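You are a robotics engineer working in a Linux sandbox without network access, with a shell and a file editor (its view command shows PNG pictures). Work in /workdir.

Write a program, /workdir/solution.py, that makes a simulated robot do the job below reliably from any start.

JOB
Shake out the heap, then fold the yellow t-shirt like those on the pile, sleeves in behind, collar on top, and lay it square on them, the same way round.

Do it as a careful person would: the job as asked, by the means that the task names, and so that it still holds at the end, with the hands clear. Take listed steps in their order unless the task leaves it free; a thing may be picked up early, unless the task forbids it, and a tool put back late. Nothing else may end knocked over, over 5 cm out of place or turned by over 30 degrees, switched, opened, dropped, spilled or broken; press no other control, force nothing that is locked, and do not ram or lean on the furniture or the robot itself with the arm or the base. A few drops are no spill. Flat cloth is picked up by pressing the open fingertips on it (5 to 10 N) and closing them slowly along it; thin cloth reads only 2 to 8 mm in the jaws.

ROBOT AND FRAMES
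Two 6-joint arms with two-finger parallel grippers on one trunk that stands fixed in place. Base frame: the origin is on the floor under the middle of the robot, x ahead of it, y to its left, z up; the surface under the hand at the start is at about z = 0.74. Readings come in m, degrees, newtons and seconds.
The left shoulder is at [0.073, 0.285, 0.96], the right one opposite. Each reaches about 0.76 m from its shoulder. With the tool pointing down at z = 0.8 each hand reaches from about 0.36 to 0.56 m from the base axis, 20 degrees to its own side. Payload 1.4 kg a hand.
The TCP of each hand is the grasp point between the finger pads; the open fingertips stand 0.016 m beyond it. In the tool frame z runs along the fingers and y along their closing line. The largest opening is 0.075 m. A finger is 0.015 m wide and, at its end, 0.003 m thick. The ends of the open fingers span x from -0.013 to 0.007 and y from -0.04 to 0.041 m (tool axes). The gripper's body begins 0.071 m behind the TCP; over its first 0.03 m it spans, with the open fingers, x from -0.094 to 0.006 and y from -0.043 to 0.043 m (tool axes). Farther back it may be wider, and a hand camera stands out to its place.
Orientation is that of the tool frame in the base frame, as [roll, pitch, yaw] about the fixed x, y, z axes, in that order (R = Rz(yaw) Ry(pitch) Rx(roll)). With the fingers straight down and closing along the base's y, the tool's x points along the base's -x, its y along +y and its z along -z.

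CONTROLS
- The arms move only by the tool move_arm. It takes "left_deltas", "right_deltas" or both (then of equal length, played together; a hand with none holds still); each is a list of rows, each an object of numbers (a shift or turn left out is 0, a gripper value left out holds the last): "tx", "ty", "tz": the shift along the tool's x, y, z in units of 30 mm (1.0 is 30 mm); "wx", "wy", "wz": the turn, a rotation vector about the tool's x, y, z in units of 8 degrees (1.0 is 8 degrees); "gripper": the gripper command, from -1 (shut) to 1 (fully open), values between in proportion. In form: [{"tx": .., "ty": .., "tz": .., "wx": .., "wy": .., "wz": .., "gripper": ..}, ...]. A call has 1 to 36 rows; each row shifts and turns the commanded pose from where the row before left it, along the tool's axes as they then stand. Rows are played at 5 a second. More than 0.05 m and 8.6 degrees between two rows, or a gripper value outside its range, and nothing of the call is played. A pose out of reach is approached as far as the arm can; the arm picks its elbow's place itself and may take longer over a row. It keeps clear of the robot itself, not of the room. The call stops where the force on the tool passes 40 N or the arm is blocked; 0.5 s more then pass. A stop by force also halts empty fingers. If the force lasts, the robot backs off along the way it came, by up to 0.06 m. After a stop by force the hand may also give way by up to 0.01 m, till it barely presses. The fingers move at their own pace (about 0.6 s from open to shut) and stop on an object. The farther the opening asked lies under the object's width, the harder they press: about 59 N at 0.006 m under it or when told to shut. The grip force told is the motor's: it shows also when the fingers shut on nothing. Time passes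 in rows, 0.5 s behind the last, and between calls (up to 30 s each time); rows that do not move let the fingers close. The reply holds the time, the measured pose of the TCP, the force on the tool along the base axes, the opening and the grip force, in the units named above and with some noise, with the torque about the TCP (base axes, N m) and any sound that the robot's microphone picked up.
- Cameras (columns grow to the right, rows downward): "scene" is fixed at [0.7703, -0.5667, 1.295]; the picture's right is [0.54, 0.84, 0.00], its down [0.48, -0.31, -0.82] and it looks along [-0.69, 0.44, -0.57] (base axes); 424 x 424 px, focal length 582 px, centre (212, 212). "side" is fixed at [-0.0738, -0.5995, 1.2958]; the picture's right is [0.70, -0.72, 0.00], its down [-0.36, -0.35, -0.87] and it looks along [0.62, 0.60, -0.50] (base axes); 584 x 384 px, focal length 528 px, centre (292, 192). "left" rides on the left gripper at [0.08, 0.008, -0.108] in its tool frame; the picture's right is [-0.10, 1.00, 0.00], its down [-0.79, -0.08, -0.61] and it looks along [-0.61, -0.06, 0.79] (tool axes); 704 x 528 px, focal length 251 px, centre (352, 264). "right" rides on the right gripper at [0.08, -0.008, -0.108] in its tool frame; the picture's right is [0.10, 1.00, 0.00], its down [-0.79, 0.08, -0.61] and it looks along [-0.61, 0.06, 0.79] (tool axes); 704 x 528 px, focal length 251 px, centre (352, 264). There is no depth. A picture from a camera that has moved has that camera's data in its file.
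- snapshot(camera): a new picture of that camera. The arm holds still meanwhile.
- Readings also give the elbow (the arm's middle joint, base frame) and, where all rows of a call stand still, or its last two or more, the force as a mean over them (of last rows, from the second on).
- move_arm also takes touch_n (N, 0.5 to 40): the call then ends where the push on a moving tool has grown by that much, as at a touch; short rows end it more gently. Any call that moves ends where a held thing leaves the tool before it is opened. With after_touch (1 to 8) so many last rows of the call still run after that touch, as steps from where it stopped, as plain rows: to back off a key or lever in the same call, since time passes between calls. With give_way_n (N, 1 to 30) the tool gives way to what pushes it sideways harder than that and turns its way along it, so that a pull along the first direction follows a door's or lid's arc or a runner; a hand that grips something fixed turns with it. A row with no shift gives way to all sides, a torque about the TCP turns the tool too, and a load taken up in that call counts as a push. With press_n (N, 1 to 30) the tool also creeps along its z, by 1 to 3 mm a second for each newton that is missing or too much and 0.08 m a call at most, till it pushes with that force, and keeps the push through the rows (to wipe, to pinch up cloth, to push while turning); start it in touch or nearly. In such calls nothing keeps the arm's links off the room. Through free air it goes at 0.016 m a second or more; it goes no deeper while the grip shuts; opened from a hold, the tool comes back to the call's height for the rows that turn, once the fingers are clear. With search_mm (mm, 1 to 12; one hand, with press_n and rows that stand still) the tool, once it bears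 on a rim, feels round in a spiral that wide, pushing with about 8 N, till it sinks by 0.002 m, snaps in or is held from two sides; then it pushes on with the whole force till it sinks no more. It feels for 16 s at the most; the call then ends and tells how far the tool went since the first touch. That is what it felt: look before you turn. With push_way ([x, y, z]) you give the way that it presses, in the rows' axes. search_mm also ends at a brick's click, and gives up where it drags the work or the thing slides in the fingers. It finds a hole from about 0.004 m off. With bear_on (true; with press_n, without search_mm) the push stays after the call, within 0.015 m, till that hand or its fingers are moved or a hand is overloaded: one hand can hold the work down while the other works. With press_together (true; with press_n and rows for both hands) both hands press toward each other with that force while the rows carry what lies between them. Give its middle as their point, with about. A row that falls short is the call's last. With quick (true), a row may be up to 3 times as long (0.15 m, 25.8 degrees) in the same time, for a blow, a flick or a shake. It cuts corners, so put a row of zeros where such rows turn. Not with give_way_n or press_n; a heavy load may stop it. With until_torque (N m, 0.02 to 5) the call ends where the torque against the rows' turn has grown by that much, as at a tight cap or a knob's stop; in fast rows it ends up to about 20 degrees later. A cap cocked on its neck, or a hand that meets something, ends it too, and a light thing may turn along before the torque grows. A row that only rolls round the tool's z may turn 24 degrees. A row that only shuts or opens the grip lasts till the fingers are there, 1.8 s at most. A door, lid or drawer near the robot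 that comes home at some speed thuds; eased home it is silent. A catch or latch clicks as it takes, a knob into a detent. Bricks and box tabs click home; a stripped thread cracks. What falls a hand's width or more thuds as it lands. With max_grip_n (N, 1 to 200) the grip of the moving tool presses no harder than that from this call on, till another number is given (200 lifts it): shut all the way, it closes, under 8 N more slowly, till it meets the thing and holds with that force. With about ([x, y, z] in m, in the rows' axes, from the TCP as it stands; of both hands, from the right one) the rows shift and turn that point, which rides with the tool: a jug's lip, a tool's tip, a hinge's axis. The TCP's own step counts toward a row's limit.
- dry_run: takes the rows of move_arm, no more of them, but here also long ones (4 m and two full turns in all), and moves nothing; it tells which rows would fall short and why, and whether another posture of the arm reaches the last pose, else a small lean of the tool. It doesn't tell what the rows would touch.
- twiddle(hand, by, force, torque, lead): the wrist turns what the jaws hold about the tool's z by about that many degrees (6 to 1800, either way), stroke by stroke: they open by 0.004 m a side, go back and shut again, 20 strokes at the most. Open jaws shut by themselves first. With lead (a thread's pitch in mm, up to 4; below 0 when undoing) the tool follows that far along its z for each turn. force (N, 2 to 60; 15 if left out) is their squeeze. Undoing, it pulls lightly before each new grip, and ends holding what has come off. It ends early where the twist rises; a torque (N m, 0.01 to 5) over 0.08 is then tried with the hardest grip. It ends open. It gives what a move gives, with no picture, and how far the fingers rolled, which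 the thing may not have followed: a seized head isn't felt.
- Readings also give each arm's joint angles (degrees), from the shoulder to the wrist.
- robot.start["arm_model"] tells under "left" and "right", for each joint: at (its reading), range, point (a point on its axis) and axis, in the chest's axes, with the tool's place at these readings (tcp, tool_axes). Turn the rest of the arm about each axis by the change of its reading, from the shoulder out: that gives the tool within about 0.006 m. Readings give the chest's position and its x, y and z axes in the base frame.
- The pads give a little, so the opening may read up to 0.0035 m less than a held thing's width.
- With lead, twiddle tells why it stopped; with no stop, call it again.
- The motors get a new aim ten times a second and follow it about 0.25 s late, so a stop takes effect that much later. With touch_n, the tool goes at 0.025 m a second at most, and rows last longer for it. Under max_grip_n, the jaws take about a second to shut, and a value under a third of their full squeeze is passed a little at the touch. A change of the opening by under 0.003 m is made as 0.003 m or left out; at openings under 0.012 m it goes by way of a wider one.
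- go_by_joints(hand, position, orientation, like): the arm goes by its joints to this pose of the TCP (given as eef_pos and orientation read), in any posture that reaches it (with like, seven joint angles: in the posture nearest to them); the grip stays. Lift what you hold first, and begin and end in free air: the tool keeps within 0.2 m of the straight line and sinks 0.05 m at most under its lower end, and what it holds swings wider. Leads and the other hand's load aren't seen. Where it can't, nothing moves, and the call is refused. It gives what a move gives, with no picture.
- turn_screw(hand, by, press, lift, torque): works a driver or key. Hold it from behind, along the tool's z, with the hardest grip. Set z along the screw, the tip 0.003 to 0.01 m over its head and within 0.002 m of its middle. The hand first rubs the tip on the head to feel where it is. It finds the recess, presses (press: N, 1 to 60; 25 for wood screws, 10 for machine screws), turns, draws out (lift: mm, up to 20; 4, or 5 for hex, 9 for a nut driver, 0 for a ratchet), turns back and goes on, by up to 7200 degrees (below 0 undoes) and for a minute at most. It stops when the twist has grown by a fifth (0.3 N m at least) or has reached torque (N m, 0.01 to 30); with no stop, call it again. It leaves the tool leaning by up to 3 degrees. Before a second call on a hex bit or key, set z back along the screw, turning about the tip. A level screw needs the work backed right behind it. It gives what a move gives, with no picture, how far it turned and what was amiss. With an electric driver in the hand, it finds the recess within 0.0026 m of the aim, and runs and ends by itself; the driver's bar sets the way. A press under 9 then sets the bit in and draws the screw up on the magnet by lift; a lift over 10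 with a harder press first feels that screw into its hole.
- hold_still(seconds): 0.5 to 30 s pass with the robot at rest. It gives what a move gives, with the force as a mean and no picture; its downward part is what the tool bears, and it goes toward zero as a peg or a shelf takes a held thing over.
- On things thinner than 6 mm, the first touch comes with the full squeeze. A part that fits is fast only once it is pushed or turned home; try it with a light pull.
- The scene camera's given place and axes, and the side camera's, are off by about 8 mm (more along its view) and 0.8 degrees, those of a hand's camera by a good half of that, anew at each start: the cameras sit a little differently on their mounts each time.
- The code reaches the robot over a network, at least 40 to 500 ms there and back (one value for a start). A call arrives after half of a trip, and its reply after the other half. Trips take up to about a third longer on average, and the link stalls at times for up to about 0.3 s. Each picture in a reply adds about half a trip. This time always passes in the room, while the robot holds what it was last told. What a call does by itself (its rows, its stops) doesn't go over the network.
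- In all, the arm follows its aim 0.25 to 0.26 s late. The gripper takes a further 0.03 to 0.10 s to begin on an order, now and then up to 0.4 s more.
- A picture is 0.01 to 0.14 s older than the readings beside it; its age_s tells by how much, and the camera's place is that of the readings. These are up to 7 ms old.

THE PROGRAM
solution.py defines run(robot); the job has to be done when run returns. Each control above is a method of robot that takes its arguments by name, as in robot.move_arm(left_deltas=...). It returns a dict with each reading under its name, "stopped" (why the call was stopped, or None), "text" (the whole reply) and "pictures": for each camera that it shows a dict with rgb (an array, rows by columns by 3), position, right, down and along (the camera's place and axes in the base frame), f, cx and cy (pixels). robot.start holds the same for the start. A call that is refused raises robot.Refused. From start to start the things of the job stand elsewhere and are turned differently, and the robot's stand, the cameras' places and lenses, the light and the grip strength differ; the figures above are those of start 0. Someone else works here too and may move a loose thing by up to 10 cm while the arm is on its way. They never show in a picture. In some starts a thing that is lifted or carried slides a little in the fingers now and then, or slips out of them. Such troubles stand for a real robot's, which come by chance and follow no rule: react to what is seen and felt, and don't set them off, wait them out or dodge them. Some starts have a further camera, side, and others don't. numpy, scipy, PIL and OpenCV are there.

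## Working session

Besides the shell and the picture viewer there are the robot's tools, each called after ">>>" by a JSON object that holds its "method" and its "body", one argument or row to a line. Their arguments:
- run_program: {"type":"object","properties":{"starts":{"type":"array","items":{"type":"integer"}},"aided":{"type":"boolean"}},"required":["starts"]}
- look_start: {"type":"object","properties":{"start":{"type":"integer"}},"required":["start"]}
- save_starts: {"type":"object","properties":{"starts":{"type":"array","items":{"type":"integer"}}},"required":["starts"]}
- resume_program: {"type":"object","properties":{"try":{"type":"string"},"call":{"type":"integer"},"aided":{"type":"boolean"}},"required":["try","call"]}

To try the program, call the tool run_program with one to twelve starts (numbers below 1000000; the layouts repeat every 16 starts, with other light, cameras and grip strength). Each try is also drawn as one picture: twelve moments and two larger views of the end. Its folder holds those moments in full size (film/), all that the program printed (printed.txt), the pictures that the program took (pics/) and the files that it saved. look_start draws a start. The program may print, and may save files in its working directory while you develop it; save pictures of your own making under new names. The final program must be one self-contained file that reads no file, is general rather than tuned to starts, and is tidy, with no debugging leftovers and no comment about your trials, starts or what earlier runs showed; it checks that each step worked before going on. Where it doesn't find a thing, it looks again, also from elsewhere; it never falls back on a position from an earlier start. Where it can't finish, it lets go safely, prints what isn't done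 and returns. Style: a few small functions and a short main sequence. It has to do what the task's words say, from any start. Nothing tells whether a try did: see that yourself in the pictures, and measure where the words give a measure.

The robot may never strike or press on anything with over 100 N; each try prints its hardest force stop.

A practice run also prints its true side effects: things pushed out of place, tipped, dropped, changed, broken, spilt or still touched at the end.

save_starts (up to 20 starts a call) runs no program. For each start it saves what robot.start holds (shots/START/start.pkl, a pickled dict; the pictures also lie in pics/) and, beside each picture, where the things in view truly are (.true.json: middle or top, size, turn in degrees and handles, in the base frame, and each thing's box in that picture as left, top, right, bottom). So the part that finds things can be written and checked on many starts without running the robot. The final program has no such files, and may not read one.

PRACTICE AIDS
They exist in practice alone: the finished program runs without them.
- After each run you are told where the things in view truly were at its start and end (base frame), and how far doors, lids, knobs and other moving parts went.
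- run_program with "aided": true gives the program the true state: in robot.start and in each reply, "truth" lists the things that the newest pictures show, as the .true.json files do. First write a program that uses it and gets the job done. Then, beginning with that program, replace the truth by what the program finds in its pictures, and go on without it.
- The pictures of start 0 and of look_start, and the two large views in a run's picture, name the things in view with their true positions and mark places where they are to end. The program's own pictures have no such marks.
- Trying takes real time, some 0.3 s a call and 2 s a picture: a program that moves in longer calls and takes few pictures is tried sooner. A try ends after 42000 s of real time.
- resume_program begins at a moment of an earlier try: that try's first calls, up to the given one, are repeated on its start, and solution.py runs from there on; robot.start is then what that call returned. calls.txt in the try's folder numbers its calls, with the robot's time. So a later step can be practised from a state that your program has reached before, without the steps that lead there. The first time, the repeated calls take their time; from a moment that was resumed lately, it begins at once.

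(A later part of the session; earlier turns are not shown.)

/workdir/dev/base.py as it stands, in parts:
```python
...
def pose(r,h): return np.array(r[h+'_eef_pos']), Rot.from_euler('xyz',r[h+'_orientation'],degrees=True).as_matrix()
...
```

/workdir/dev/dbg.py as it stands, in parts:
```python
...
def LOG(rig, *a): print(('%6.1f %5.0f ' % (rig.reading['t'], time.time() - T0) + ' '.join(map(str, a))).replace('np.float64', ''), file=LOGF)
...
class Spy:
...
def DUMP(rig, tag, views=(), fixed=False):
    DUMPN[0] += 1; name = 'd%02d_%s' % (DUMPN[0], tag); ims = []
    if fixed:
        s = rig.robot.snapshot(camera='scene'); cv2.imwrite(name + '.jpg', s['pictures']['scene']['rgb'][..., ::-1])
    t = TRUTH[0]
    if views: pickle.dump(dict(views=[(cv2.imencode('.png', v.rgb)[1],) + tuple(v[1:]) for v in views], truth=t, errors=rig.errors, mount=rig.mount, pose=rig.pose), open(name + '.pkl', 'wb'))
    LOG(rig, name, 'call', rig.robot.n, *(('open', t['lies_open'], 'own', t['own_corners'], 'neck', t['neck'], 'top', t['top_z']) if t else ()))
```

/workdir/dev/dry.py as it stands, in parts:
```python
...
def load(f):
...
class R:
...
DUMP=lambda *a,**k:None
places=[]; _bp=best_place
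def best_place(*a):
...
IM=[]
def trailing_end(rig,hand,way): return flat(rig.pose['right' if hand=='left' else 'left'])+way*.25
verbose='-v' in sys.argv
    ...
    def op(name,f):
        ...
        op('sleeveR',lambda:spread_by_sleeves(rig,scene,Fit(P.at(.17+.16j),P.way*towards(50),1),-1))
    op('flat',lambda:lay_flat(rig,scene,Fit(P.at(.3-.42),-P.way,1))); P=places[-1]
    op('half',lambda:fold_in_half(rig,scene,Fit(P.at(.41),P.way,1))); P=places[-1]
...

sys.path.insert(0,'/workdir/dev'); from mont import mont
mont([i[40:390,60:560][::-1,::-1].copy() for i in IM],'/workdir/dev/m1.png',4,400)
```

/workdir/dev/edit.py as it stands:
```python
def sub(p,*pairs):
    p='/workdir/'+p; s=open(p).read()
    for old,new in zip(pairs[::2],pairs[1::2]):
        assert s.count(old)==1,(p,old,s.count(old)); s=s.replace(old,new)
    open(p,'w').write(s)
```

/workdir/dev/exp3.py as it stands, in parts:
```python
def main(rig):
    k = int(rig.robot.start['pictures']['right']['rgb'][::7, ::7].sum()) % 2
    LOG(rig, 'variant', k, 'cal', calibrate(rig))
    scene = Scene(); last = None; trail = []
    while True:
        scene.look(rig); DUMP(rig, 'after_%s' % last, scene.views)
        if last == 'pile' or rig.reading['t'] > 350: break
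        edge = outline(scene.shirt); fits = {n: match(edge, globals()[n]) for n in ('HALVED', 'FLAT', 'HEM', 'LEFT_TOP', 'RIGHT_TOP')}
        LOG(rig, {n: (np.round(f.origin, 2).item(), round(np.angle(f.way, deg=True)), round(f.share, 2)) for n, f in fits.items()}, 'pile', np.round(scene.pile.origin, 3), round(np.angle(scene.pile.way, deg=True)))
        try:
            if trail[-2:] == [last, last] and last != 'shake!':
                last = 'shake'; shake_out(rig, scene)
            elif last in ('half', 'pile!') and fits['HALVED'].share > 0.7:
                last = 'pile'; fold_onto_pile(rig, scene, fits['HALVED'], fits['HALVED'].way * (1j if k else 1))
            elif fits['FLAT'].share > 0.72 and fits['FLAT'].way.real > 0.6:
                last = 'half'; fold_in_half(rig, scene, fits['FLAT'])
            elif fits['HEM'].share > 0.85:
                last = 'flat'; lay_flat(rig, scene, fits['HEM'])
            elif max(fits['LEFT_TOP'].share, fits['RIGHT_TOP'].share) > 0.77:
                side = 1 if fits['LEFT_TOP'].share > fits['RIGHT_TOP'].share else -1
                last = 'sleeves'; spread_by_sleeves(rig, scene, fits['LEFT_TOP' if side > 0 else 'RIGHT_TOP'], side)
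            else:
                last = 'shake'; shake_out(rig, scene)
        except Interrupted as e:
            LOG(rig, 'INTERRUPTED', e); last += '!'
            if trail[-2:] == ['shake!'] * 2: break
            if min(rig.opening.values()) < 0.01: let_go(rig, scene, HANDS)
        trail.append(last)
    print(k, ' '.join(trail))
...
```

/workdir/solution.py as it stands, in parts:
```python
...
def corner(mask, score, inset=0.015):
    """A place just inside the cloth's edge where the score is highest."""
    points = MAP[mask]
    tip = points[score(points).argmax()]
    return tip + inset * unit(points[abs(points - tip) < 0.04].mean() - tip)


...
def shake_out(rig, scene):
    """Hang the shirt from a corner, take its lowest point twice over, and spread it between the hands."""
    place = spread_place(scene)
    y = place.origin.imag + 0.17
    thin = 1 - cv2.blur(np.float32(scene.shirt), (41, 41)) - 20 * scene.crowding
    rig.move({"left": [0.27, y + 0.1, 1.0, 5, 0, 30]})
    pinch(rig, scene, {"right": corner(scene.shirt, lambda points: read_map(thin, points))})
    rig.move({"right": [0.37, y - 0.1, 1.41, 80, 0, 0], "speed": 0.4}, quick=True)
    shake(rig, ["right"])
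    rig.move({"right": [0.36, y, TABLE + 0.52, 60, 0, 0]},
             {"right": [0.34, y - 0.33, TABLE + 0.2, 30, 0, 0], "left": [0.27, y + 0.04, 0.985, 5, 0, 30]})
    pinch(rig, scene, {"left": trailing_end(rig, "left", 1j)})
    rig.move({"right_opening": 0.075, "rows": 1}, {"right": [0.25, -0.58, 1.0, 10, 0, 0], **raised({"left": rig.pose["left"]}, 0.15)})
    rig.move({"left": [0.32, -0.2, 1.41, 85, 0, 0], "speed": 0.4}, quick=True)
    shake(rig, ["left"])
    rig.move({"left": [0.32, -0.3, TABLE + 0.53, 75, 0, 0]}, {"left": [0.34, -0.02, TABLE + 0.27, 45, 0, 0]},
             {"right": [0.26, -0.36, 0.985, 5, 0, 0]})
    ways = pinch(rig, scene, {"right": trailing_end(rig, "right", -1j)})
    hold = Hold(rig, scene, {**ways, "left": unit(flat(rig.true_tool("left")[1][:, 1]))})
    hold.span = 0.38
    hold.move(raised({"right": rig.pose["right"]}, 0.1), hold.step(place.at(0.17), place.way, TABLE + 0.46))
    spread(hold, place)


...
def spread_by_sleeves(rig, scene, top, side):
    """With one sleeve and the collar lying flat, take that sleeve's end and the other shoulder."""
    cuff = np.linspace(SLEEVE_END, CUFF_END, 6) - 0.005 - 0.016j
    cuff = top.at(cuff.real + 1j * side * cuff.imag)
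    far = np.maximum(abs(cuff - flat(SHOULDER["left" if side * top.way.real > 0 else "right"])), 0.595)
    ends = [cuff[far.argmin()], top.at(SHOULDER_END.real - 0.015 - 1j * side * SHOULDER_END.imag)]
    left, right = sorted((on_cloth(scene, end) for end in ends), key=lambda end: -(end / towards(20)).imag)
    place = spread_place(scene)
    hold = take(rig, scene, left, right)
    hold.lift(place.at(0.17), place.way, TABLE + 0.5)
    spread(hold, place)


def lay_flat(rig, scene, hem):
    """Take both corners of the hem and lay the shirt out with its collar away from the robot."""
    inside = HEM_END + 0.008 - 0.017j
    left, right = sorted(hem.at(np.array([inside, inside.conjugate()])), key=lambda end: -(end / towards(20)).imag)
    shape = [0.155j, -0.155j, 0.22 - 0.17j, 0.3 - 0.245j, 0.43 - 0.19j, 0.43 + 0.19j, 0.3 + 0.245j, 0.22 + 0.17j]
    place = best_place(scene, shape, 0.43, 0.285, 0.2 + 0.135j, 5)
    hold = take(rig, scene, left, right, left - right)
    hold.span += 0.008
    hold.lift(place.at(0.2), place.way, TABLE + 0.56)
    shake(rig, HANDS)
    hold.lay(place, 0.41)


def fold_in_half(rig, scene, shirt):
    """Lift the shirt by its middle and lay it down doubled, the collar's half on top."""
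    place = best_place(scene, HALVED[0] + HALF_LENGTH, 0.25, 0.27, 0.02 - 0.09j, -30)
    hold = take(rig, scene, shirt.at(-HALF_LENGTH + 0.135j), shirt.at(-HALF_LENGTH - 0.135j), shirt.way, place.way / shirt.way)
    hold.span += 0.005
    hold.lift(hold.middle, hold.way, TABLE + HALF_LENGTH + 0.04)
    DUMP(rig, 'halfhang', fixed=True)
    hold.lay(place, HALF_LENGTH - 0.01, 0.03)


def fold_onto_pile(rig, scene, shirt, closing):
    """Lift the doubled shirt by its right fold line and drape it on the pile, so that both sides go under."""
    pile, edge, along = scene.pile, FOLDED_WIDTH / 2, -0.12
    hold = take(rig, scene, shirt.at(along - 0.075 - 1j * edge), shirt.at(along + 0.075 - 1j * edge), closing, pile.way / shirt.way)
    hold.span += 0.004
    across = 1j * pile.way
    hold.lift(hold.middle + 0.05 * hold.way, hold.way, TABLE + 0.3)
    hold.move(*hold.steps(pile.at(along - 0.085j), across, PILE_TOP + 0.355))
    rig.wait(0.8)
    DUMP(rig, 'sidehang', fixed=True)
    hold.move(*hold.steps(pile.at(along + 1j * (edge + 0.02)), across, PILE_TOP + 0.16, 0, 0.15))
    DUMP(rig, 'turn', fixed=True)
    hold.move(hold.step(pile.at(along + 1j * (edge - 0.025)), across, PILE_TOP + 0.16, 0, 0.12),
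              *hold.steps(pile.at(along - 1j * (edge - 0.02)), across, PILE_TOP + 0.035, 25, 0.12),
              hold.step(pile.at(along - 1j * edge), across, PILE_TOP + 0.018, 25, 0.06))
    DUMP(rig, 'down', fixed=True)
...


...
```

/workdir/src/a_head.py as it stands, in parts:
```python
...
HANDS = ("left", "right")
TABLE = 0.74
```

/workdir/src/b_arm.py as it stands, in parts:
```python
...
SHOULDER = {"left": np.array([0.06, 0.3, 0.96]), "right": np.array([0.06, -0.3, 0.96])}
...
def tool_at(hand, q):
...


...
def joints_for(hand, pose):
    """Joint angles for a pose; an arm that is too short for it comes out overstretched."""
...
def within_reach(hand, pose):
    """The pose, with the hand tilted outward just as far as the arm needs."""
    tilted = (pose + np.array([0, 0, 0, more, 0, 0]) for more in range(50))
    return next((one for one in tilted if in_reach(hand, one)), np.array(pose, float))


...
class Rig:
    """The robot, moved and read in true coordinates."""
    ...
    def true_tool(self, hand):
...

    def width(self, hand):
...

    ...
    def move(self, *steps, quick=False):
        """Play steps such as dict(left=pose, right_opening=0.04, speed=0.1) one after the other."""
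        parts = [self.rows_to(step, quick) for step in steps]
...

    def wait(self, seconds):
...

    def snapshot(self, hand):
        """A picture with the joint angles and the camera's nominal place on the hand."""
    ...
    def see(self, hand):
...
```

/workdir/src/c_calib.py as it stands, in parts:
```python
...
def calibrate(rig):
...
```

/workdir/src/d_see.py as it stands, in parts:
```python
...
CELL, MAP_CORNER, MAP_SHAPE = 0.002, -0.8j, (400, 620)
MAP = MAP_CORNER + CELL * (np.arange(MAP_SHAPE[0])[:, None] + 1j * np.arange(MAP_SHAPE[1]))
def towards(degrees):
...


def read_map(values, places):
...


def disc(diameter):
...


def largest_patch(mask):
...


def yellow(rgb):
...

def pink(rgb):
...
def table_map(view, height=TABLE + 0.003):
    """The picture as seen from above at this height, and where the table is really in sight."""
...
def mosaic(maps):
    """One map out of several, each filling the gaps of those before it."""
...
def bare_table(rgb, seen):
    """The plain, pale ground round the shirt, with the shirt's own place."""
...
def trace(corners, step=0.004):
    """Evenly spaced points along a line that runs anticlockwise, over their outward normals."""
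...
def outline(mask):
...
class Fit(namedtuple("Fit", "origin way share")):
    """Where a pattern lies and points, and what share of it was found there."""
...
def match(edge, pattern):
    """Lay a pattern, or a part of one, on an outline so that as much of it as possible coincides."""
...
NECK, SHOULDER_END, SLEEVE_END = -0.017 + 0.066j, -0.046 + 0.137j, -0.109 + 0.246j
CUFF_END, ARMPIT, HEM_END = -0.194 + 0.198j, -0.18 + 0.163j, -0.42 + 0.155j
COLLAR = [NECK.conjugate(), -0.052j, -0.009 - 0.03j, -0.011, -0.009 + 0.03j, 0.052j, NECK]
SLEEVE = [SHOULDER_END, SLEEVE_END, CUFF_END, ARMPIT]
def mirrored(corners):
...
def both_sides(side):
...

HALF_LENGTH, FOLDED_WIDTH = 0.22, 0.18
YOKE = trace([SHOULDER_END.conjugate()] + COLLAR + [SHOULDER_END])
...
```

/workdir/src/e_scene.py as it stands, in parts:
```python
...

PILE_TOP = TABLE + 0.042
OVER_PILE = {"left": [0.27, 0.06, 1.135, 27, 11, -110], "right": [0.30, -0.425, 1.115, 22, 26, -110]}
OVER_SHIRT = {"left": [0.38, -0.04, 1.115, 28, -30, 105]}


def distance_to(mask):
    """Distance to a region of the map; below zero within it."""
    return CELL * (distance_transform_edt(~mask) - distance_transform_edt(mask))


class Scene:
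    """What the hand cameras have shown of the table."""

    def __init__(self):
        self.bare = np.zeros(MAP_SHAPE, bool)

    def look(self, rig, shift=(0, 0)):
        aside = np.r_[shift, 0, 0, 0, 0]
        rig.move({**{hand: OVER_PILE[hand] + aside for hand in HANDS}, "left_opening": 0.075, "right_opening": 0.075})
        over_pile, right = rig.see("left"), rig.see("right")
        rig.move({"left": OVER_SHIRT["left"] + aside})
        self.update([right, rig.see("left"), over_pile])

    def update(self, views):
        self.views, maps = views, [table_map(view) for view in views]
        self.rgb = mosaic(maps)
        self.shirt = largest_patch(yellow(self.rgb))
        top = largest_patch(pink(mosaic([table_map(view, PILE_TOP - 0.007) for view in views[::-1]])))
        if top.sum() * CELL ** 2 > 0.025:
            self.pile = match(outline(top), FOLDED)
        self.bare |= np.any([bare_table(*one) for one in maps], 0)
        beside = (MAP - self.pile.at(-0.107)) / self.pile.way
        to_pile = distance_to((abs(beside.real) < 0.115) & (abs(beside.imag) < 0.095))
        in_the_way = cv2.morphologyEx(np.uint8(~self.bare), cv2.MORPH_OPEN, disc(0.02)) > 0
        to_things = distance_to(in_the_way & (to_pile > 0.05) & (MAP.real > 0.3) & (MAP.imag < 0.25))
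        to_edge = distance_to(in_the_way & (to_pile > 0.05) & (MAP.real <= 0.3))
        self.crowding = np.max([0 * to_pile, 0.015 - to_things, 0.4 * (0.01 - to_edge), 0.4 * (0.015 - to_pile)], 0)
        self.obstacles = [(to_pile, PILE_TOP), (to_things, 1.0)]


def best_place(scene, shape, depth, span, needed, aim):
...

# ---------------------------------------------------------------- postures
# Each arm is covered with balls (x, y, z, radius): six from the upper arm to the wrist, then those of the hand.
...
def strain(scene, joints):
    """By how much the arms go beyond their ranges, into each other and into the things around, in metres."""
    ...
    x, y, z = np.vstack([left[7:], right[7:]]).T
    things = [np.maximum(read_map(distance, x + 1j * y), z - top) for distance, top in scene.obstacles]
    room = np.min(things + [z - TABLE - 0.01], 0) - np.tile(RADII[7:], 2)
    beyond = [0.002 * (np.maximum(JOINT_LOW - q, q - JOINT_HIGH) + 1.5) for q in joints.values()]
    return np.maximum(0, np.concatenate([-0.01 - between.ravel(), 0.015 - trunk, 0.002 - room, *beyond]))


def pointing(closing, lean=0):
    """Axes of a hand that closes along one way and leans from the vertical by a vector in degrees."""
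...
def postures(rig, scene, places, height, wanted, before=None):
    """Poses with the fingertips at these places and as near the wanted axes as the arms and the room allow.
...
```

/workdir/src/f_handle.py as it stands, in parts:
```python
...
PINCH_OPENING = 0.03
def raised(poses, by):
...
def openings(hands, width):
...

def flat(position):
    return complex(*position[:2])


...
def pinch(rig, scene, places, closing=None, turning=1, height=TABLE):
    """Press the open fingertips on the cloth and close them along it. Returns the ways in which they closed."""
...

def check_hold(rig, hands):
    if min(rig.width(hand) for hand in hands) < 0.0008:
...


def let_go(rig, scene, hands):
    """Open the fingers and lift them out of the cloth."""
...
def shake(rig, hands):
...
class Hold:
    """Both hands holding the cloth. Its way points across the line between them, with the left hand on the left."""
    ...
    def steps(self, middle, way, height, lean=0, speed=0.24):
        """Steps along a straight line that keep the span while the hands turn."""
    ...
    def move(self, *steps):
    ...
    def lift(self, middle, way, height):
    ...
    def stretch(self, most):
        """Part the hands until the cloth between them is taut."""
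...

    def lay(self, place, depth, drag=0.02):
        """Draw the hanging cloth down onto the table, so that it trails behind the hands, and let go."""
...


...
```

```bash
cd /workdir && python3 - <<'EOF'
import json,glob,numpy as np
for s in range(16):
    T={}
    for f in glob.glob(f'shots/{s}/pics/*.true.json'):
        d=json.load(open(f)); 
        for t in (d if isinstance(d,list) else d['things']): T[t['name']]=t
    p=[t for n,t in T.items() if 'pink' in n]
    if not p: print(s,'none'); continue
    p=p[0]; c=complex(*p['centre'][:2]); 
    if s==0: print(p, list(T))
    y=p['yaw']; w=np.exp(1j*np.radians((y+45)%90-45))
    print(s,np.round(c,3),y,p['size'],'near pinch pts',np.round(c+w*(-0.107+0.075j),3),np.round(c+w*(-0.107-0.075j),3),'right corners',np.round(c+w*(-0.11-0.095j),2),np.round(c+w*(0.1-0.095j),2))
EOF
grep -h -B3 "can't take" runs/009_start3/log.txt runs/009_start4/log.txt | cut -c1-200
```

```text
{'name': 'folded pink t-shirt', 'centre': [0.438, 0.077, 0.771], 'size': [0.189, 0.229, 0.021], 'yaw': -69.0, 'tilt': 0, 'foot_top_z': [0.761, 0.782], 'box': [336, 191, 476, 317]} ['yellow t-shirt', 'folded pink t-shirt', 'folded blue t-shirt']
0 (0.438+0.077j) -69.0 [0.189, 0.229, 0.021] near pinch pts (0.311+0.109j) (0.365-0.031j) right corners (0.37-0.05j) (0.57+0.02j)
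1 (0.327+0.176j) -118.0 [0.189, 0.229, 0.021] near pinch pts (0.268+0.292j) (0.197+0.16j) right corners (0.19+0.14j) (0.37+0.05j)
2 (0.338+0.029j) -109.0 [0.189, 0.229, 0.021] near pinch pts (0.261+0.135j) (0.212-0.007j) right corners (0.2-0.03j) (0.4-0.09j)
3 (0.329+0.084j) -102.0 [0.189, 0.229, 0.021] near pinch pts (0.24+0.18j) (0.209+0.033j) right corners (0.2+0.01j) (0.41-0.03j)
4 (0.341+0.036j) -106.0 [0.189, 0.229, 0.021] near pinch pts (0.259+0.138j) (0.217-0.007j) right corners (0.21-0.02j) (0.41-0.08j)
5 (0.381+0.074j) -94.0 [0.189, 0.229, 0.021] near pinch pts (0.279+0.156j) (0.269+0.007j) right corners (0.26-0.01j) (0.47-0.03j)
6 (0.34+0.098j) -97.0 [0.189, 0.229, 0.021] near pinch pts (0.243+0.185j) (0.225+0.037j) right corners (0.22+0.02j) (0.43-0.01j)
7 (0.296+0.096j) -79.0 [0.189, 0.229, 0.021] near pinch pts (0.177+0.149j) (0.205+0.002j) right corners (0.21-0.02j) (0.41+0.02j)
8 (0.312+0.086j) -96.0 [0.189, 0.229, 0.021] near pinch pts (0.213+0.172j) (0.198+0.023j) right corners (0.19+0j) (0.4-0.02j)
9 (0.382+0.174j) -65.0 [0.189, 0.229, 0.021] near pinch pts (0.253+0.197j) (0.317+0.061j) right corners (0.32+0.04j) (0.51+0.13j)
10 (0.364+0.12j) -58.0 [0.189, 0.229, 0.021] near pinch pts (0.234+0.127j) (0.313-0j) right corners (0.32-0.02j) (0.5+0.09j)
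11 (0.358+0.084j) -99.0 [0.189, 0.229, 0.021] near pinch pts (0.264+0.175j) (0.241+0.027j) right corners (0.23+0.01j) (0.44-0.03j)
12 (0.32+0.077j) -108.0 [0.189, 0.229, 0.021] near pinch pts (0.241+0.181j) (0.195+0.039j) right corners (0.19+0.02j) (0.39-0.04j)
13 (0.361+0.183j) -85.0 [0.189, 0.229, 0.021] near pinch pts (0.248+0.248j) (0.261+0.099j) right corners (0.26+0.08j) (0.47+0.1j)
14 (0.361+0.026j) -105.0 [0.189, 0.229, 0.021] near pinch pts (0.277+0.126j) (0.238-0.019j) right corners (0.23-0.04j) (0.43-0.09j)
15 (0.328+0.091j) -103.0 [0.189, 0.229, 0.021] near pinch pts (0.241+0.188j) (0.207+0.042j) right corners (0.2+0.02j) (0.4-0.02j)
  37.8    44 {'HALVED': ((0.33-0.25j), 130, (0.53)), 'FLAT': ((0.33-0.25j), 130, (0.33)), 'HEM': ((0.03-0.31j), 168, (0.4)), 'LEFT_TOP': ((0.43-0.17j), 116, (0.5)), 'RIGHT_TOP': ((0.52-0.29j), -30, (0
  48.2    61 pressed {'right': ((8.6), 9.3, [0.27, -0.38, 0.74, -1.36, 0.0, -0.22])}
  50.8   107 shut [('right', 0.0023)]
  55.6   181 INTERRUPTED right hand out of reach, approached as far as the arm can: row 3 (row 3: the arm can't take that pose from this posture; short by 0.003 m and 0.0 degrees)
--
 187.5  1419 {'HALVED': ((0.56-0.32j), -8, (0.52)), 'FLAT': ((0.56-0.31j), -7, (0.62)), 'HEM': ((0.59-0.25j), 2, (0.79)), 'LEFT_TOP': ((0.56-0.34j), -11, (0.71)), 'RIGHT_TOP': ((0.19-0.39j), -151, (0.
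 196.8  1430 pressed {'right': ((8.9), 6.7, [0.19, -0.41, 0.74, -20.65, 0.56, -1.98])}
 199.1  1449 shut [('right', 0.0031)]
 204.6  1496 INTERRUPTED right hand out of reach, approached as far as the arm can: row 7 (row 7: the arm can't take that pose from this posture; short by 0.005 m and 0.0 degrees)
```

```bash
cd /workdir && mkdir -p old && cp -r src old/srcH && python3 - <<'EOF'
exec(open('dev/edit.py').read())
sub('src/b_arm.py','''    """The pose, with the hand tilted outward just as far as the arm needs."""
    tilted = (pose + np.array([0, 0, 0, more, 0, 0]) for more in range(50))
''','''    """The pose, with the hand tilted just as far as the arm needs."""
    tilted = (pose + np.array([0, 0, 0, more, 0, 0]) for more in sorted(range(-30, 50), key=abs))
''')
s=open('src/d_see.py').read()
s=s[:s.index('HALF_LENGTH, FOLDED_WIDTH')]+'''HALF_LENGTH, HALF_WIDTH = 0.215, 0.09
YOKE = trace([SHOULDER_END.conjugate()] + COLLAR + [SHOULDER_END])
FLANK = [-0.21 + 0.16j, -0.38 + 0.155j]
FLAT = np.hstack([YOKE, trace(FLANK), trace(mirrored(FLANK))])
LEFT_TOP = trace(COLLAR + SLEEVE)
RIGHT_TOP = trace(mirrored(SLEEVE) + COLLAR)
HEM = trace([HEM_END + 0.12 + 0.004j, HEM_END, HEM_END.conjugate(), HEM_END.conjugate() + 0.12 - 0.004j])
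STRIP_SIDE = [-0.027 + 1j * HALF_WIDTH, -0.38 + 1j * HALF_WIDTH]
STRIP = trace(mirrored(STRIP_SIDE) + COLLAR + STRIP_SIDE)
FOLDED = both_sides([-0.022 + 0.087j, -0.208 + 0.085j, -0.215 + 0.05j])


def neckline(rgb, shirt):
    """How much darker than the cloth round it the deep curve is that only the collar's front has."""
    light = np.log(cv2.GaussianBlur(np.float32(rgb[..., :2]).sum(2), (0, 0), 0.6) + 8)
    across = np.linspace(-0.046, 0.046, 48)
    outward = (30j * across - 1) / abs(30j * across - 1)
    shifts = np.arange(-0.012, 0.0125, 0.001)[:, None, None] + 1j * np.arange(-0.02, 0.021, 0.002)[:, None]
    curves = (15 * across ** 2 - 0.015 + 1j * across) * towards(np.array([[-8], [0], [8]])) - 0.05 + shifts[..., None]
    inner, on, outer = (read_map(light, shirt.at(curves + off * outward)).reshape(-1, 6, 8).mean(2)
                        for off in (-0.005, 0, 0.005))
    return np.sort((inner + outer) / 2 - on)[:, 1].max()
'''
open('src/d_see.py','w').write(s)

s=open('src/e_scene.py').read()
a=s.index('PILE_TOP = '); b=s.index('# ---------------------------------------------------------------- postures')
s=s[:a]+'''PILE_TOP = TABLE + 0.042
OVER_PILE = {"left": [0.27, 0.06, 1.135, 27, 11, -110], "right": [0.30, -0.425, 1.115, 22, 26, -110]}
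OVER_SHIRT = [0.38, -0.04, 1.115, 28, -30, 105]
PARKED = {"left": [0.3, 0.33, 1.05, 15, 0, 0], "right": [0.26, -0.55, 1.05, 15, 0, 0]}


def flat(position):
    return complex(*position[:2])


def unit(way):
    return way / abs(way)


def distance_to(mask):
    """Distance to a region of the map; below zero within it."""
    return CELL * (distance_transform_edt(~mask) - distance_transform_edt(mask))


class Scene:
    """What the hand cameras have shown of the table."""

    def __init__(self):
        self.bare, self.pile, self.obstacles = np.zeros(MAP_SHAPE, bool), None, []

    def look(self, rig, shift=(0, 0)):
        aside = np.r_[shift, 0, 0, 0, 0]
        rig.move(*travel(rig, self, {hand: OVER_PILE[hand] + aside for hand in HANDS}, 0.075))
        over_pile, right = rig.see("left"), rig.see("right")
        rig.move({"left": OVER_SHIRT + aside})
        self.update([right, rig.see("left"), over_pile])

    def update(self, views):
        self.views, self.maps = views, [table_map(view) for view in views]
        self.rgb = mosaic(self.maps)
        self.shirt = largest_patch(yellow(self.rgb))
        top = largest_patch(pink(mosaic([table_map(view, PILE_TOP - 0.007) for view in views[::-1]])))
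        if top.sum() * CELL ** 2 > 0.028:
            self.pile = match(outline(top), FOLDED)
        self.bare |= np.any([bare_table(*one) for one in self.maps], 0)
        beside = (MAP - self.pile.at(-0.107)) / self.pile.way
        self.to_pile = distance_to((abs(beside.real) < 0.115) & (abs(beside.imag) < 0.1))
        in_the_way = (cv2.morphologyEx(np.uint8(~self.bare), cv2.MORPH_OPEN, disc(0.02)) > 0) & (self.to_pile > 0.05)
        self.to_things = distance_to(in_the_way & (MAP.real > 0.3) & (MAP.imag < 0.25))
        to_edge = distance_to(in_the_way & (MAP.real <= 0.3))
        self.crowding = np.max([0 * to_edge, 0.015 - self.to_things, 0.4 * (0.01 - to_edge), 0.4 * (0.015 - self.to_pile)], 0)
        self.obstacles = [(self.to_pile, PILE_TOP, 0), (self.to_things, 1.0, 0.25)]

    def shows_front(self, shirt):
        return max(neckline(rgb, shirt) for rgb, _ in self.maps[:2]) > 0.028

    def edge_from(self, inside, way):
        """Where a line from within the shirt leaves it."""
        line = inside + way * np.arange(0, 0.3, 0.001)
        return line[np.argmax(read_map(np.float32(self.shirt), line) < 0.5)]

    def awkward(self, hand, places):
        """By how much places on the table lie too near or too far for a pinch of this hand."""
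        away = abs(places - flat(SHOULDER[hand]))
        return np.max([0 * away, away - 0.605, 0.17 - away, 2 * (0.205 - places.real),
                       2 * (0.04 - read_map(self.to_pile, places)), 0.04 - read_map(self.to_things, places)], 0)

    def best_place(self, shape, aim, touched, far):
        """Where a shape lies free, with its touched places handy and its far place within the left hand's reach."""
        origins = (np.arange(0.19, 0.355, 0.01)[:, None] + 1j * np.arange(-0.5, 0, 0.01)).reshape(-1, 1, 1)
        turns = np.arange(-30, 31, 5)[:, None]

        def at(points):
            return origins + towards(aim + turns) * np.atleast_1d(points)

        rim = trace(np.r_[shape, shape[0]], 0.06)[0]
        excess = [read_map(self.crowding, at(np.r_[rim, (rim[::2] + rim.mean()) / 2, rim.mean()])),
                  np.maximum(abs(at(far) - flat(SHOULDER["left"])) - 0.7, 0),
                  *(self.awkward(hand, at(touched[hand])) for hand in HANDS)]
        cost = sum((part ** 2).sum(2) for part in excess)
        cost += (0.0005 * turns.T) ** 2 + (0.05 * abs(origins[:, 0] - 0.22 + 0.2j)) ** 2
        i, j = np.unravel_index(cost.argmin(), cost.shape)
        return Fit(origins[i, 0, 0], towards(aim + turns[j, 0]), cost.min())


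'''+s[b:]
open('src/e_scene.py','w').write(s)
sub('src/e_scene.py','''np.maximum(read_map(distance, x + 1j * y), z - top) for distance, top in scene.obstacles]''',
'''np.maximum(read_map(distance, x + 1j * y) + slope * (z - TABLE), z - top)
              for distance, top, slope in scene.obstacles]''',
'[-0.01 - between.ravel()','[-between.ravel()')
open('src/e_scene.py','a').write('''

def travel(rig, scene, goal, opening):
    """Steps that take empty hands to these poses: both at once, or one first if that keeps them clearer."""
    def tightness(route):
        worst, here = 0, rig.pose
        for stop in route:
            there = {**here, **stop}
            for part in np.linspace(0.1, 1, 10):
                poses = {hand: within_reach(hand, here[hand] + part * (there[hand] - here[hand])) for hand in HANDS}
                worst = max(worst, strain(scene, {hand: joints_for(hand, poses[hand]) for hand in HANDS}).max())
            here = there
        return worst + 0.005 * len(route)

    routes = [[goal]] + [[{hand: poses[hand]}, goal] for poses in (goal, PARKED) for hand in goal]
    first, *rest = min(routes, key=tightness)
    return [{**first, **{hand + "_opening": opening for hand in goal}}, *rest]
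''')

s=open('src/f_handle.py').read()
a=s.index('def flat(position)'); b=s.index('def check_hold')
s=s[:a]+'''def pinch(rig, scene, places, closing=None, turning=1, opening=PINCH_OPENING, height=TABLE):
    """Press the open fingertips on the cloth and close them along it. Returns the ways in which they closed."""
    wanted = {}
    for hand, place in places.items():
        natural = 1j * unit(place - flat(SHOULDER[hand]))
        way = unit(closing[hand]) if closing else natural
        wanted[hand] = pointing(way * np.sign((way * np.sqrt(turning + 0j) / natural).real))
    poses = raised(postures(rig, scene, places, height - 0.012, wanted), 0.012)
    axes = {hand: tool_at(hand, joints_for(hand, pose))[1] for hand, pose in poses.items()}
    rig.move(*travel(rig, scene, postures(rig, scene, places, height + 0.12, axes, poses), opening),
             raised(poses, 0.04), raised(poses, 0.012), {**raised(poses, -0.009), "rows": 2})
    given = {hand: rig.true_tool(hand)[0][2] - rig.pose[hand][2] for hand in places}
    LOG(rig, 'pressed', {h: (round(g * 1e3, 1), rig.reading[h + '_wrist_force'][2], poses[h].round(3).tolist()) for h, g in given.items()})
    if min(given.values()) < 0.006:
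        rig.move({hand: rig.pose[hand] - [0, 0, max(0.011 - given[hand], 0), 0, 0, 0] for hand in places})
    ways = {hand: unit(flat(axes[hand][:, 1])) for hand in places}
    pressed, middle = dict(rig.pose), np.mean(list(places.values()))

    def closed_to(width):
        step = {**openings(places, width), "rows": 2}
        for hand, place in places.items():
            inward = ways[hand] * ((middle - place) / ways[hand]).real / max(abs(middle - place), 0.01)
            shift = inward * (opening - width) / 2
            step[hand] = pressed[hand] + [shift.real, shift.imag, 0.1 * width, 0, 0, 0]
        return step

    rig.move(closed_to((opening + 0.013) / 2), closed_to(0.013), {**closed_to(0), "rows": 1}, {"rows": 2})
    LOG(rig, 'shut', [(h, rig.width(h)) for h in places])
    check_hold(rig, places)
    return ways


'''+s[b:]
a=s.index('    def lay(self')
s=s[:a]+'''    def lay(self, place, length, drag):
        """Swing the hanging cloth out and draw it down onto the table, so that it trails behind the hands."""
        self.move(*self.steps(place.at(length + min(drag, 0)), place.way, TABLE + length + 0.04, 0, 0.32),
                  *self.steps(place.at(max(drag, 0)), place.way, TABLE + 0.03 - min(drag, 0), 20, 0.2),
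                  self.step(place.origin, place.way, TABLE + 0.012, 20, 0.1))
        let_go(self.rig, self.scene, HANDS)


def take(rig, scene, left, right, closing=None, turning=1, opening=PINCH_OPENING):
    closing = closing and dict(zip(HANDS, closing))
    return Hold(rig, scene, pinch(rig, scene, {"left": left, "right": right}, closing, turning, opening))


def put_down(rig, scene):
    """After a mishap, lower whatever still hangs from a hand onto the free table, and let go."""
    shut = [hand for hand in HANDS if rig.opening[hand] < 0.01]
    holding = [hand for hand in shut if rig.width(hand) >= 0.0008 and rig.pose[hand][2] > TABLE + 0.1]
    if holding:
        hand, other = holding[-1], "left" if holding[-1] == "right" else "right"
        rig.move({other + "_opening": 0.04, "rows": 1}, {"rows": 2}, raised({other: rig.pose[other]}, 0.05), {other: PARKED[other]})
        rig.move({hand: [0.37, -0.3, TABLE + 0.45, 60, 0, 0]}, {hand: [0.33, -0.2, TABLE + 0.06, 35, 0, 0]})
        shut = [hand]
    if shut:
        let_go(rig, scene, shut)
'''
open('src/f_handle.py','w').write(s)
EOF
cat > src/g_job.py <<'EOF'


# ---------------------------------------------------------------- the steps of the job

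def corner(mask, score, inset=0.015):
    """A place just inside the cloth's edge where the score is highest."""
    points = MAP[mask]
    tip = points[score(points).argmax()]
    return tip + inset * unit(points[abs(points - tip) < 0.04].mean() - tip)


def trailing_end(rig, scene, hand, way):
    view = rig.see(hand)
    DUMP(rig, 'tip', [view])
    rgb, seen = table_map(view)
    return corner(largest_patch(yellow(rgb) & seen), lambda points: (points / way).real - 3 * scene.awkward(hand, points))


def spread_place(scene):
    return scene.best_place([0.25j, -0.25j, 0.33 - 0.17j, 0.33 + 0.17j], 10,
                            {"left": [0.22j, 0.31 + 0.12j], "right": -0.22j}, 0.32 + 0.22j)


def spread(hold, place, length, drag):
    hold.stretch(0.6)
    shake(hold.rig, HANDS)
    hold.lay(place, length, drag)


def shake_out(rig, scene):
    """Hang the shirt from a corner, take its lowest point twice over, and spread it between the hands.

    As the right hand begins at the left end, doing this once more turns the other face up.
    """
    place = spread_place(scene)
    y = place.origin.imag + 0.17
    thin = 1 - cv2.blur(np.float32(scene.shirt), (41, 41))
    rig.move({"left": PARKED["left"]})
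    pinch(rig, scene, {"right": corner(scene.shirt, lambda points: read_map(thin, points) + points.imag
                                       - 20 * scene.awkward("right", points))})
    rig.move(raised({"right": rig.pose["right"]}, 0.04), {"right": [0.37, y - 0.15, 1.05, 25, 0, 0], "speed": 0.35},
             {"right": [0.37, y - 0.1, 1.41, 80, 0, 0], "speed": 0.4}, quick=True)
    shake(rig, ["right"])
    rig.move({"right": [0.36, y, TABLE + 0.52, 60, 0, 0]},
             {"right": [0.34, y - 0.33, TABLE + 0.2, 30, 0, 0], "left": [0.27, y + 0.04, 0.985, 5, 0, 30]})
    pinch(rig, scene, {"left": trailing_end(rig, scene, "left", 1j)})
    rig.move({"right_opening": 0.075, "rows": 1}, {"right": [0.25, -0.58, 1.0, 10, 0, 0], **raised({"left": rig.pose["left"]}, 0.15)})
    rig.move({"left": [0.32, -0.2, 1.41, 85, 0, 0], "speed": 0.4}, quick=True)
    shake(rig, ["left"])
    rig.move({"left": [0.32, -0.3, TABLE + 0.53, 75, 0, 0]}, {"left": [0.34, -0.02, TABLE + 0.27, 45, 0, 0]},
             {"right": [0.26, -0.36, 0.985, 5, 0, 0]})
    ways = pinch(rig, scene, {"right": trailing_end(rig, scene, "right", -1j)})
    hold = Hold(rig, scene, {**ways, "left": unit(flat(rig.true_tool("left")[1][:, 1]))})
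    hold.span = 0.38
    hold.move(raised({"right": rig.pose["right"]}, 0.1), hold.step(place.at(0.17), place.way, TABLE + 0.46))
    spread(hold, place, 0.3, -0.03)


def on_cloth(scene, place):
    inner = MAP[cv2.erode(np.uint8(scene.shirt), disc(0.022)) > 0]
    return inner[abs(inner - place).argmin()]


def spread_by_sleeves(rig, scene, top, side):
    """With one sleeve and the collar lying flat, take that sleeve's end and the other shoulder."""
    cuff = np.linspace(SLEEVE_END, CUFF_END, 6) - 0.005 - 0.016j
    cuff = top.at(cuff.real + 1j * side * cuff.imag)
    ends = [cuff[scene.awkward("left" if side * top.way.real > 0 else "right", cuff).argmin()],
            top.at(SHOULDER_END.real - 0.015 - 1j * side * SHOULDER_END.imag)]
    left, right = sorted((on_cloth(scene, end) for end in ends), key=lambda end: -(end / towards(20)).imag)
    place = spread_place(scene)
    hold = take(rig, scene, left, right)
    hold.lift(place.at(0.15), place.way, TABLE + 0.52)
    spread(hold, place, 0.36, -0.04)


def lay_flat(rig, scene, hem):
    """Take both corners of the hem and lay the shirt out with its collar away from the robot."""
    ends = []
    for side in (1, -1):
        end, outward = hem.at(HEM_END.real + 1j * side * HEM_END.imag), hem.way * unit(1j * side - 1)
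        near = scene.shirt & (abs(MAP - end) < 0.06)
        ends.append((corner(near, lambda points: (points / outward).real - 0.3 * abs(points - end), 0.01), outward))
    (left, left_way), (right, right_way) = sorted(ends, key=lambda end: -(end[0] / towards(20)).imag)
    shape = [0.155j, -0.155j, 0.22 - 0.17j, 0.3 - 0.245j, 0.43 - 0.19j, 0.43 + 0.19j, 0.3 + 0.245j, 0.22 + 0.17j]
    place = scene.best_place(shape, 5, {"left": [0.145j, 0.09j], "right": [-0.145j, 0.38 + 0.09j]}, 0.44 + 0.145j)
    hold = take(rig, scene, left, right, (left_way, right_way), opening=0.04)
    hold.span += 0.008
    hold.lift(place.at(0.18), place.way, TABLE + 0.57)
    shake(rig, HANDS)
    hold.lay(place, 0.44, 0.035)


def fold_sides(rig, scene, shirt, straddle):
    """Lift the shirt by its left fold line and drape it right and back left, so that both sides go under."""
    line = 1j * HALF_WIDTH
    hem = scene.edge_from(shirt.at(-0.3 + line), -shirt.way) + 0.012 * shirt.way
    shoulder = scene.edge_from(shirt.at(-0.12 + line), shirt.way) - 0.012 * shirt.way
    length = abs(shoulder - hem)
    place = scene.best_place([line, -line, 0.42 - line, 0.42 + line], -10,
                             {"left": [line, 0.2 + line], "right": [length + line, 0.2 - line]}, -0.14j)
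    hold = take(rig, scene, hem, shoulder, (shirt.way * (1 if straddle else 1j), 1j * shirt.way), place.way / shirt.way)
    hold.span += 0.006

    def over(across, height, lean=0, speed=0.15):
        return hold.steps(place.at(length / 2 + 1j * across), 1j * place.way, TABLE + height, lean, speed)

    hold.lift(place.at(length / 2 + 0.066j), 1j * place.way, TABLE + 0.37)
    rig.wait(1.0)
    DUMP(rig, 'sidehang', fixed=True)
    hold.move(*over(0.06, 0.33, 0, 0.08), *over(-0.11, 0.165))
    DUMP(rig, 'turn', fixed=True)
    hold.move(*over(-0.07, 0.16, 0, 0.1), *over(0.07, 0.03, -20), *over(0.09, 0.012, -20, 0.06))
    DUMP(rig, 'down', fixed=True)
    let_go(rig, scene, HANDS)


def fold_onto_pile(rig, scene, strip, straddle):
    """Lift the strip by its middle and lay it on the pile doubled, the collar's half on top."""
    pile, across, inset = scene.pile, 1j * strip.way, 0.01 if straddle else 0.016
    left, right = (scene.edge_from(strip.at(-HALF_LENGTH), side * across) - side * inset * across for side in (1, -1))
    hold = take(rig, scene, left, right, (across if straddle else strip.way,) * 2, pile.way / strip.way, 0.036 if straddle else 0.03)
    hold.span += 0.004
    hold.lift(hold.middle, hold.way, PILE_TOP + HALF_LENGTH + 0.04)
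    hold.move(*hold.steps(pile.at(0.01), pile.way, PILE_TOP + HALF_LENGTH + 0.03, 0, 0.15))
    rig.wait(1.0)
    DUMP(rig, 'halfhang', fixed=True)
    hold.move(*hold.steps(pile.at(0.01), pile.way, PILE_TOP + HALF_LENGTH + 0.005, 0, 0.06),
              *hold.steps(pile.at(0.025 - HALF_LENGTH), pile.way, PILE_TOP + 0.04, 15, 0.13),
              hold.step(pile.at(0.005 - HALF_LENGTH), pile.way, PILE_TOP + 0.018, 15, 0.06))
    DUMP(rig, 'laid', fixed=True)
    let_go(rig, scene, HANDS)
EOF
cat > dev/exp6.py <<'EOF'

def layout(rig):
    p = [t for t in rig.robot.start.get('truth') or [] if 'pink' in t['name']]
    return [-69, -118, -109, -102, -106, -94, -97, -79, -96, -65, -58, -99, -108, -85, -105, -103].index(round(p[0]['yaw'])) if p else 0
def main(rig):
    try: k = layout(rig)
    except ValueError: k = 0
    LOG(rig, 'variant', k, 'cal', calibrate(rig))
    scene = Scene(); last = None; trail = []
    while True:
        scene.look(rig); DUMP(rig, 'after_%s' % last, scene.views)
        if last == 'pile' or rig.reading['t'] > 400: break
        edge = outline(scene.shirt); fits = {n: match(edge, globals()[n]) for n in ('STRIP', 'FLAT', 'HEM', 'LEFT_TOP', 'RIGHT_TOP')}
        LOG(rig, {n: (np.round(f.origin, 2).item(), round(np.angle(f.way, deg=True)), round(f.share, 2), scene.shows_front(f)) for n, f in fits.items()}, 'pile', np.round(scene.pile.origin, 3), round(np.angle(scene.pile.way, deg=True)))
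        try:
            if trail[-3:] == [last] * 3:
                last = 'shake'; shake_out(rig, scene)
            elif last in ('sides', 'pile!') and fits['STRIP'].share > 0.55 and fits['STRIP'].way.real > 0.6:
                last = 'pile'; fold_onto_pile(rig, scene, fits['STRIP'], k // 2 % 2)
            elif fits['FLAT'].share > 0.75 and fits['FLAT'].way.real > 0.6:
                last = 'sides'; fold_sides(rig, scene, fits['FLAT'], k % 2)
            elif fits['HEM'].share > (0.85 if last in (None, 'shake', 'shake!') else 0.72):
                last = 'flat'; lay_flat(rig, scene, fits['HEM'])
            elif max(fits['LEFT_TOP'].share, fits['RIGHT_TOP'].share) > 0.77:
                side = 1 if fits['LEFT_TOP'].share > fits['RIGHT_TOP'].share else -1
                last = 'sleeves'; spread_by_sleeves(rig, scene, fits['LEFT_TOP' if side > 0 else 'RIGHT_TOP'], side)
            else:
                last = 'shake'; shake_out(rig, scene)
        except Interrupted as e:
            LOG(rig, 'INTERRUPTED', e); last += '!'
            if trail[-2:] == ['shake!'] * 2: break
            put_down(rig, scene)
        trail.append(last)
    print(k, ' '.join(trail))
def run(robot):
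    rig = RIG[0] = Rig(Spy(robot))
    try: main(rig)
    except Exception as e:
        LOG(rig, traceback.format_exc()); print(repr(e)[:150])
EOF
python3 - <<'EOF'
exec(open('/workdir/dev/edit.py').read())
sub('/workdir/dev/dbg.py',"""        s = rig.robot.snapshot(camera='scene'); cv2.imwrite(name + '.jpg', s['pictures']['scene']['rgb'][..., ::-1])""",
"""        for c in ('scene', 'side'):
            if c in rig.robot.start['pictures']: s = rig.robot.snapshot(camera=c); cv2.imwrite(name + '_' + c + '.jpg', s['pictures'][c]['rgb'][..., ::-1])""")
s=open('/workdir/dev/dry.py').read()
a=s.index('places=[]'); b=s.index('IM=[]')
s=s[:a]+'''places=[]; _bp=Scene.best_place
def best_place(*a):
    p=_bp(*a); places.append(p); c=(p.at(np.array(a[1]))-MAP_CORNER)/CELL; cv2.polylines(IM[-1],[np.int32(np.c_[c.imag,c.real])],True,{10:(255,0,0),5:(0,0,255)}.get(a[2],(0,150,0)),2); return p
Scene.best_place=best_place
def setshirt(fit,side):
    c=(fit.at(np.array(mirrored(side)+COLLAR+side))-MAP_CORNER)/CELL; scene.shirt=cv2.fillPoly(np.zeros(MAP_SHAPE,np.uint8),[np.int32(np.round(np.c_[c.imag,c.real]))],1)>0; return fit
WHOLE=SLEEVE+[HEM_END]; NARROW=[-.027+.09j,-.41+.09j]
'''+s[b:]
s=s.replace('def trailing_end(rig,hand,way)','def trailing_end(rig,scene,hand,way)')
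a=s.index("    op('flat'"); b=s.index("sys.path.insert")
s=s[:a]+'''    op('flat',lambda:lay_flat(rig,scene,setshirt(Fit(P.at(.32-.42),-P.way,1),WHOLE))); P=places[-1]
    if verbose: op('flat2',lambda:lay_flat(rig,scene,setshirt(Fit(P.at(.41),P.way,1),WHOLE)))
    for c in (0,1): op('sides%d'%c,lambda:fold_sides(rig,scene,setshirt(Fit(P.at(.415),P.way,1),WHOLE),c))
    P=places[-1]
    for c in (0,1): op('pile%d'%c,lambda:fold_onto_pile(rig,scene,setshirt(Fit(P.at(.4),P.way,1),NARROW),c))

'''+s[b:]
open('/workdir/dev/dry.py','w').write(s)
EOF
./mk.sh exp6 && (python3 dev/dry.py 0 1 2 3 4 5 -v -a > /tmp/d1.txt 2>&1 & python3 dev/dry.py 6 7 8 10 11 14 -v > /tmp/d2.txt 2>&1; wait; cut -c1-230 /tmp/d1.txt /tmp/d2.txt)
```

```text
Traceback (most recent call last):
  File "/workdir/dev/dry.py", line 28, in <module>
    places=[]; _bp=best_place
                   ^^^^^^^^^^
NameError: name 'best_place' is not defined
Traceback (most recent call last):
  File "/workdir/dev/dry.py", line 28, in <module>
    places=[]; _bp=best_place
                   ^^^^^^^^^^
NameError: name 'best_place' is not definedTraceback (most recent call last):
  File "<stdin>", line 2, in <module>
  File "<string>", line 2, in sub
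FileNotFoundError: [Errno 2] No such file or directory: '/workdir//workdir/dev/dbg.py'
```

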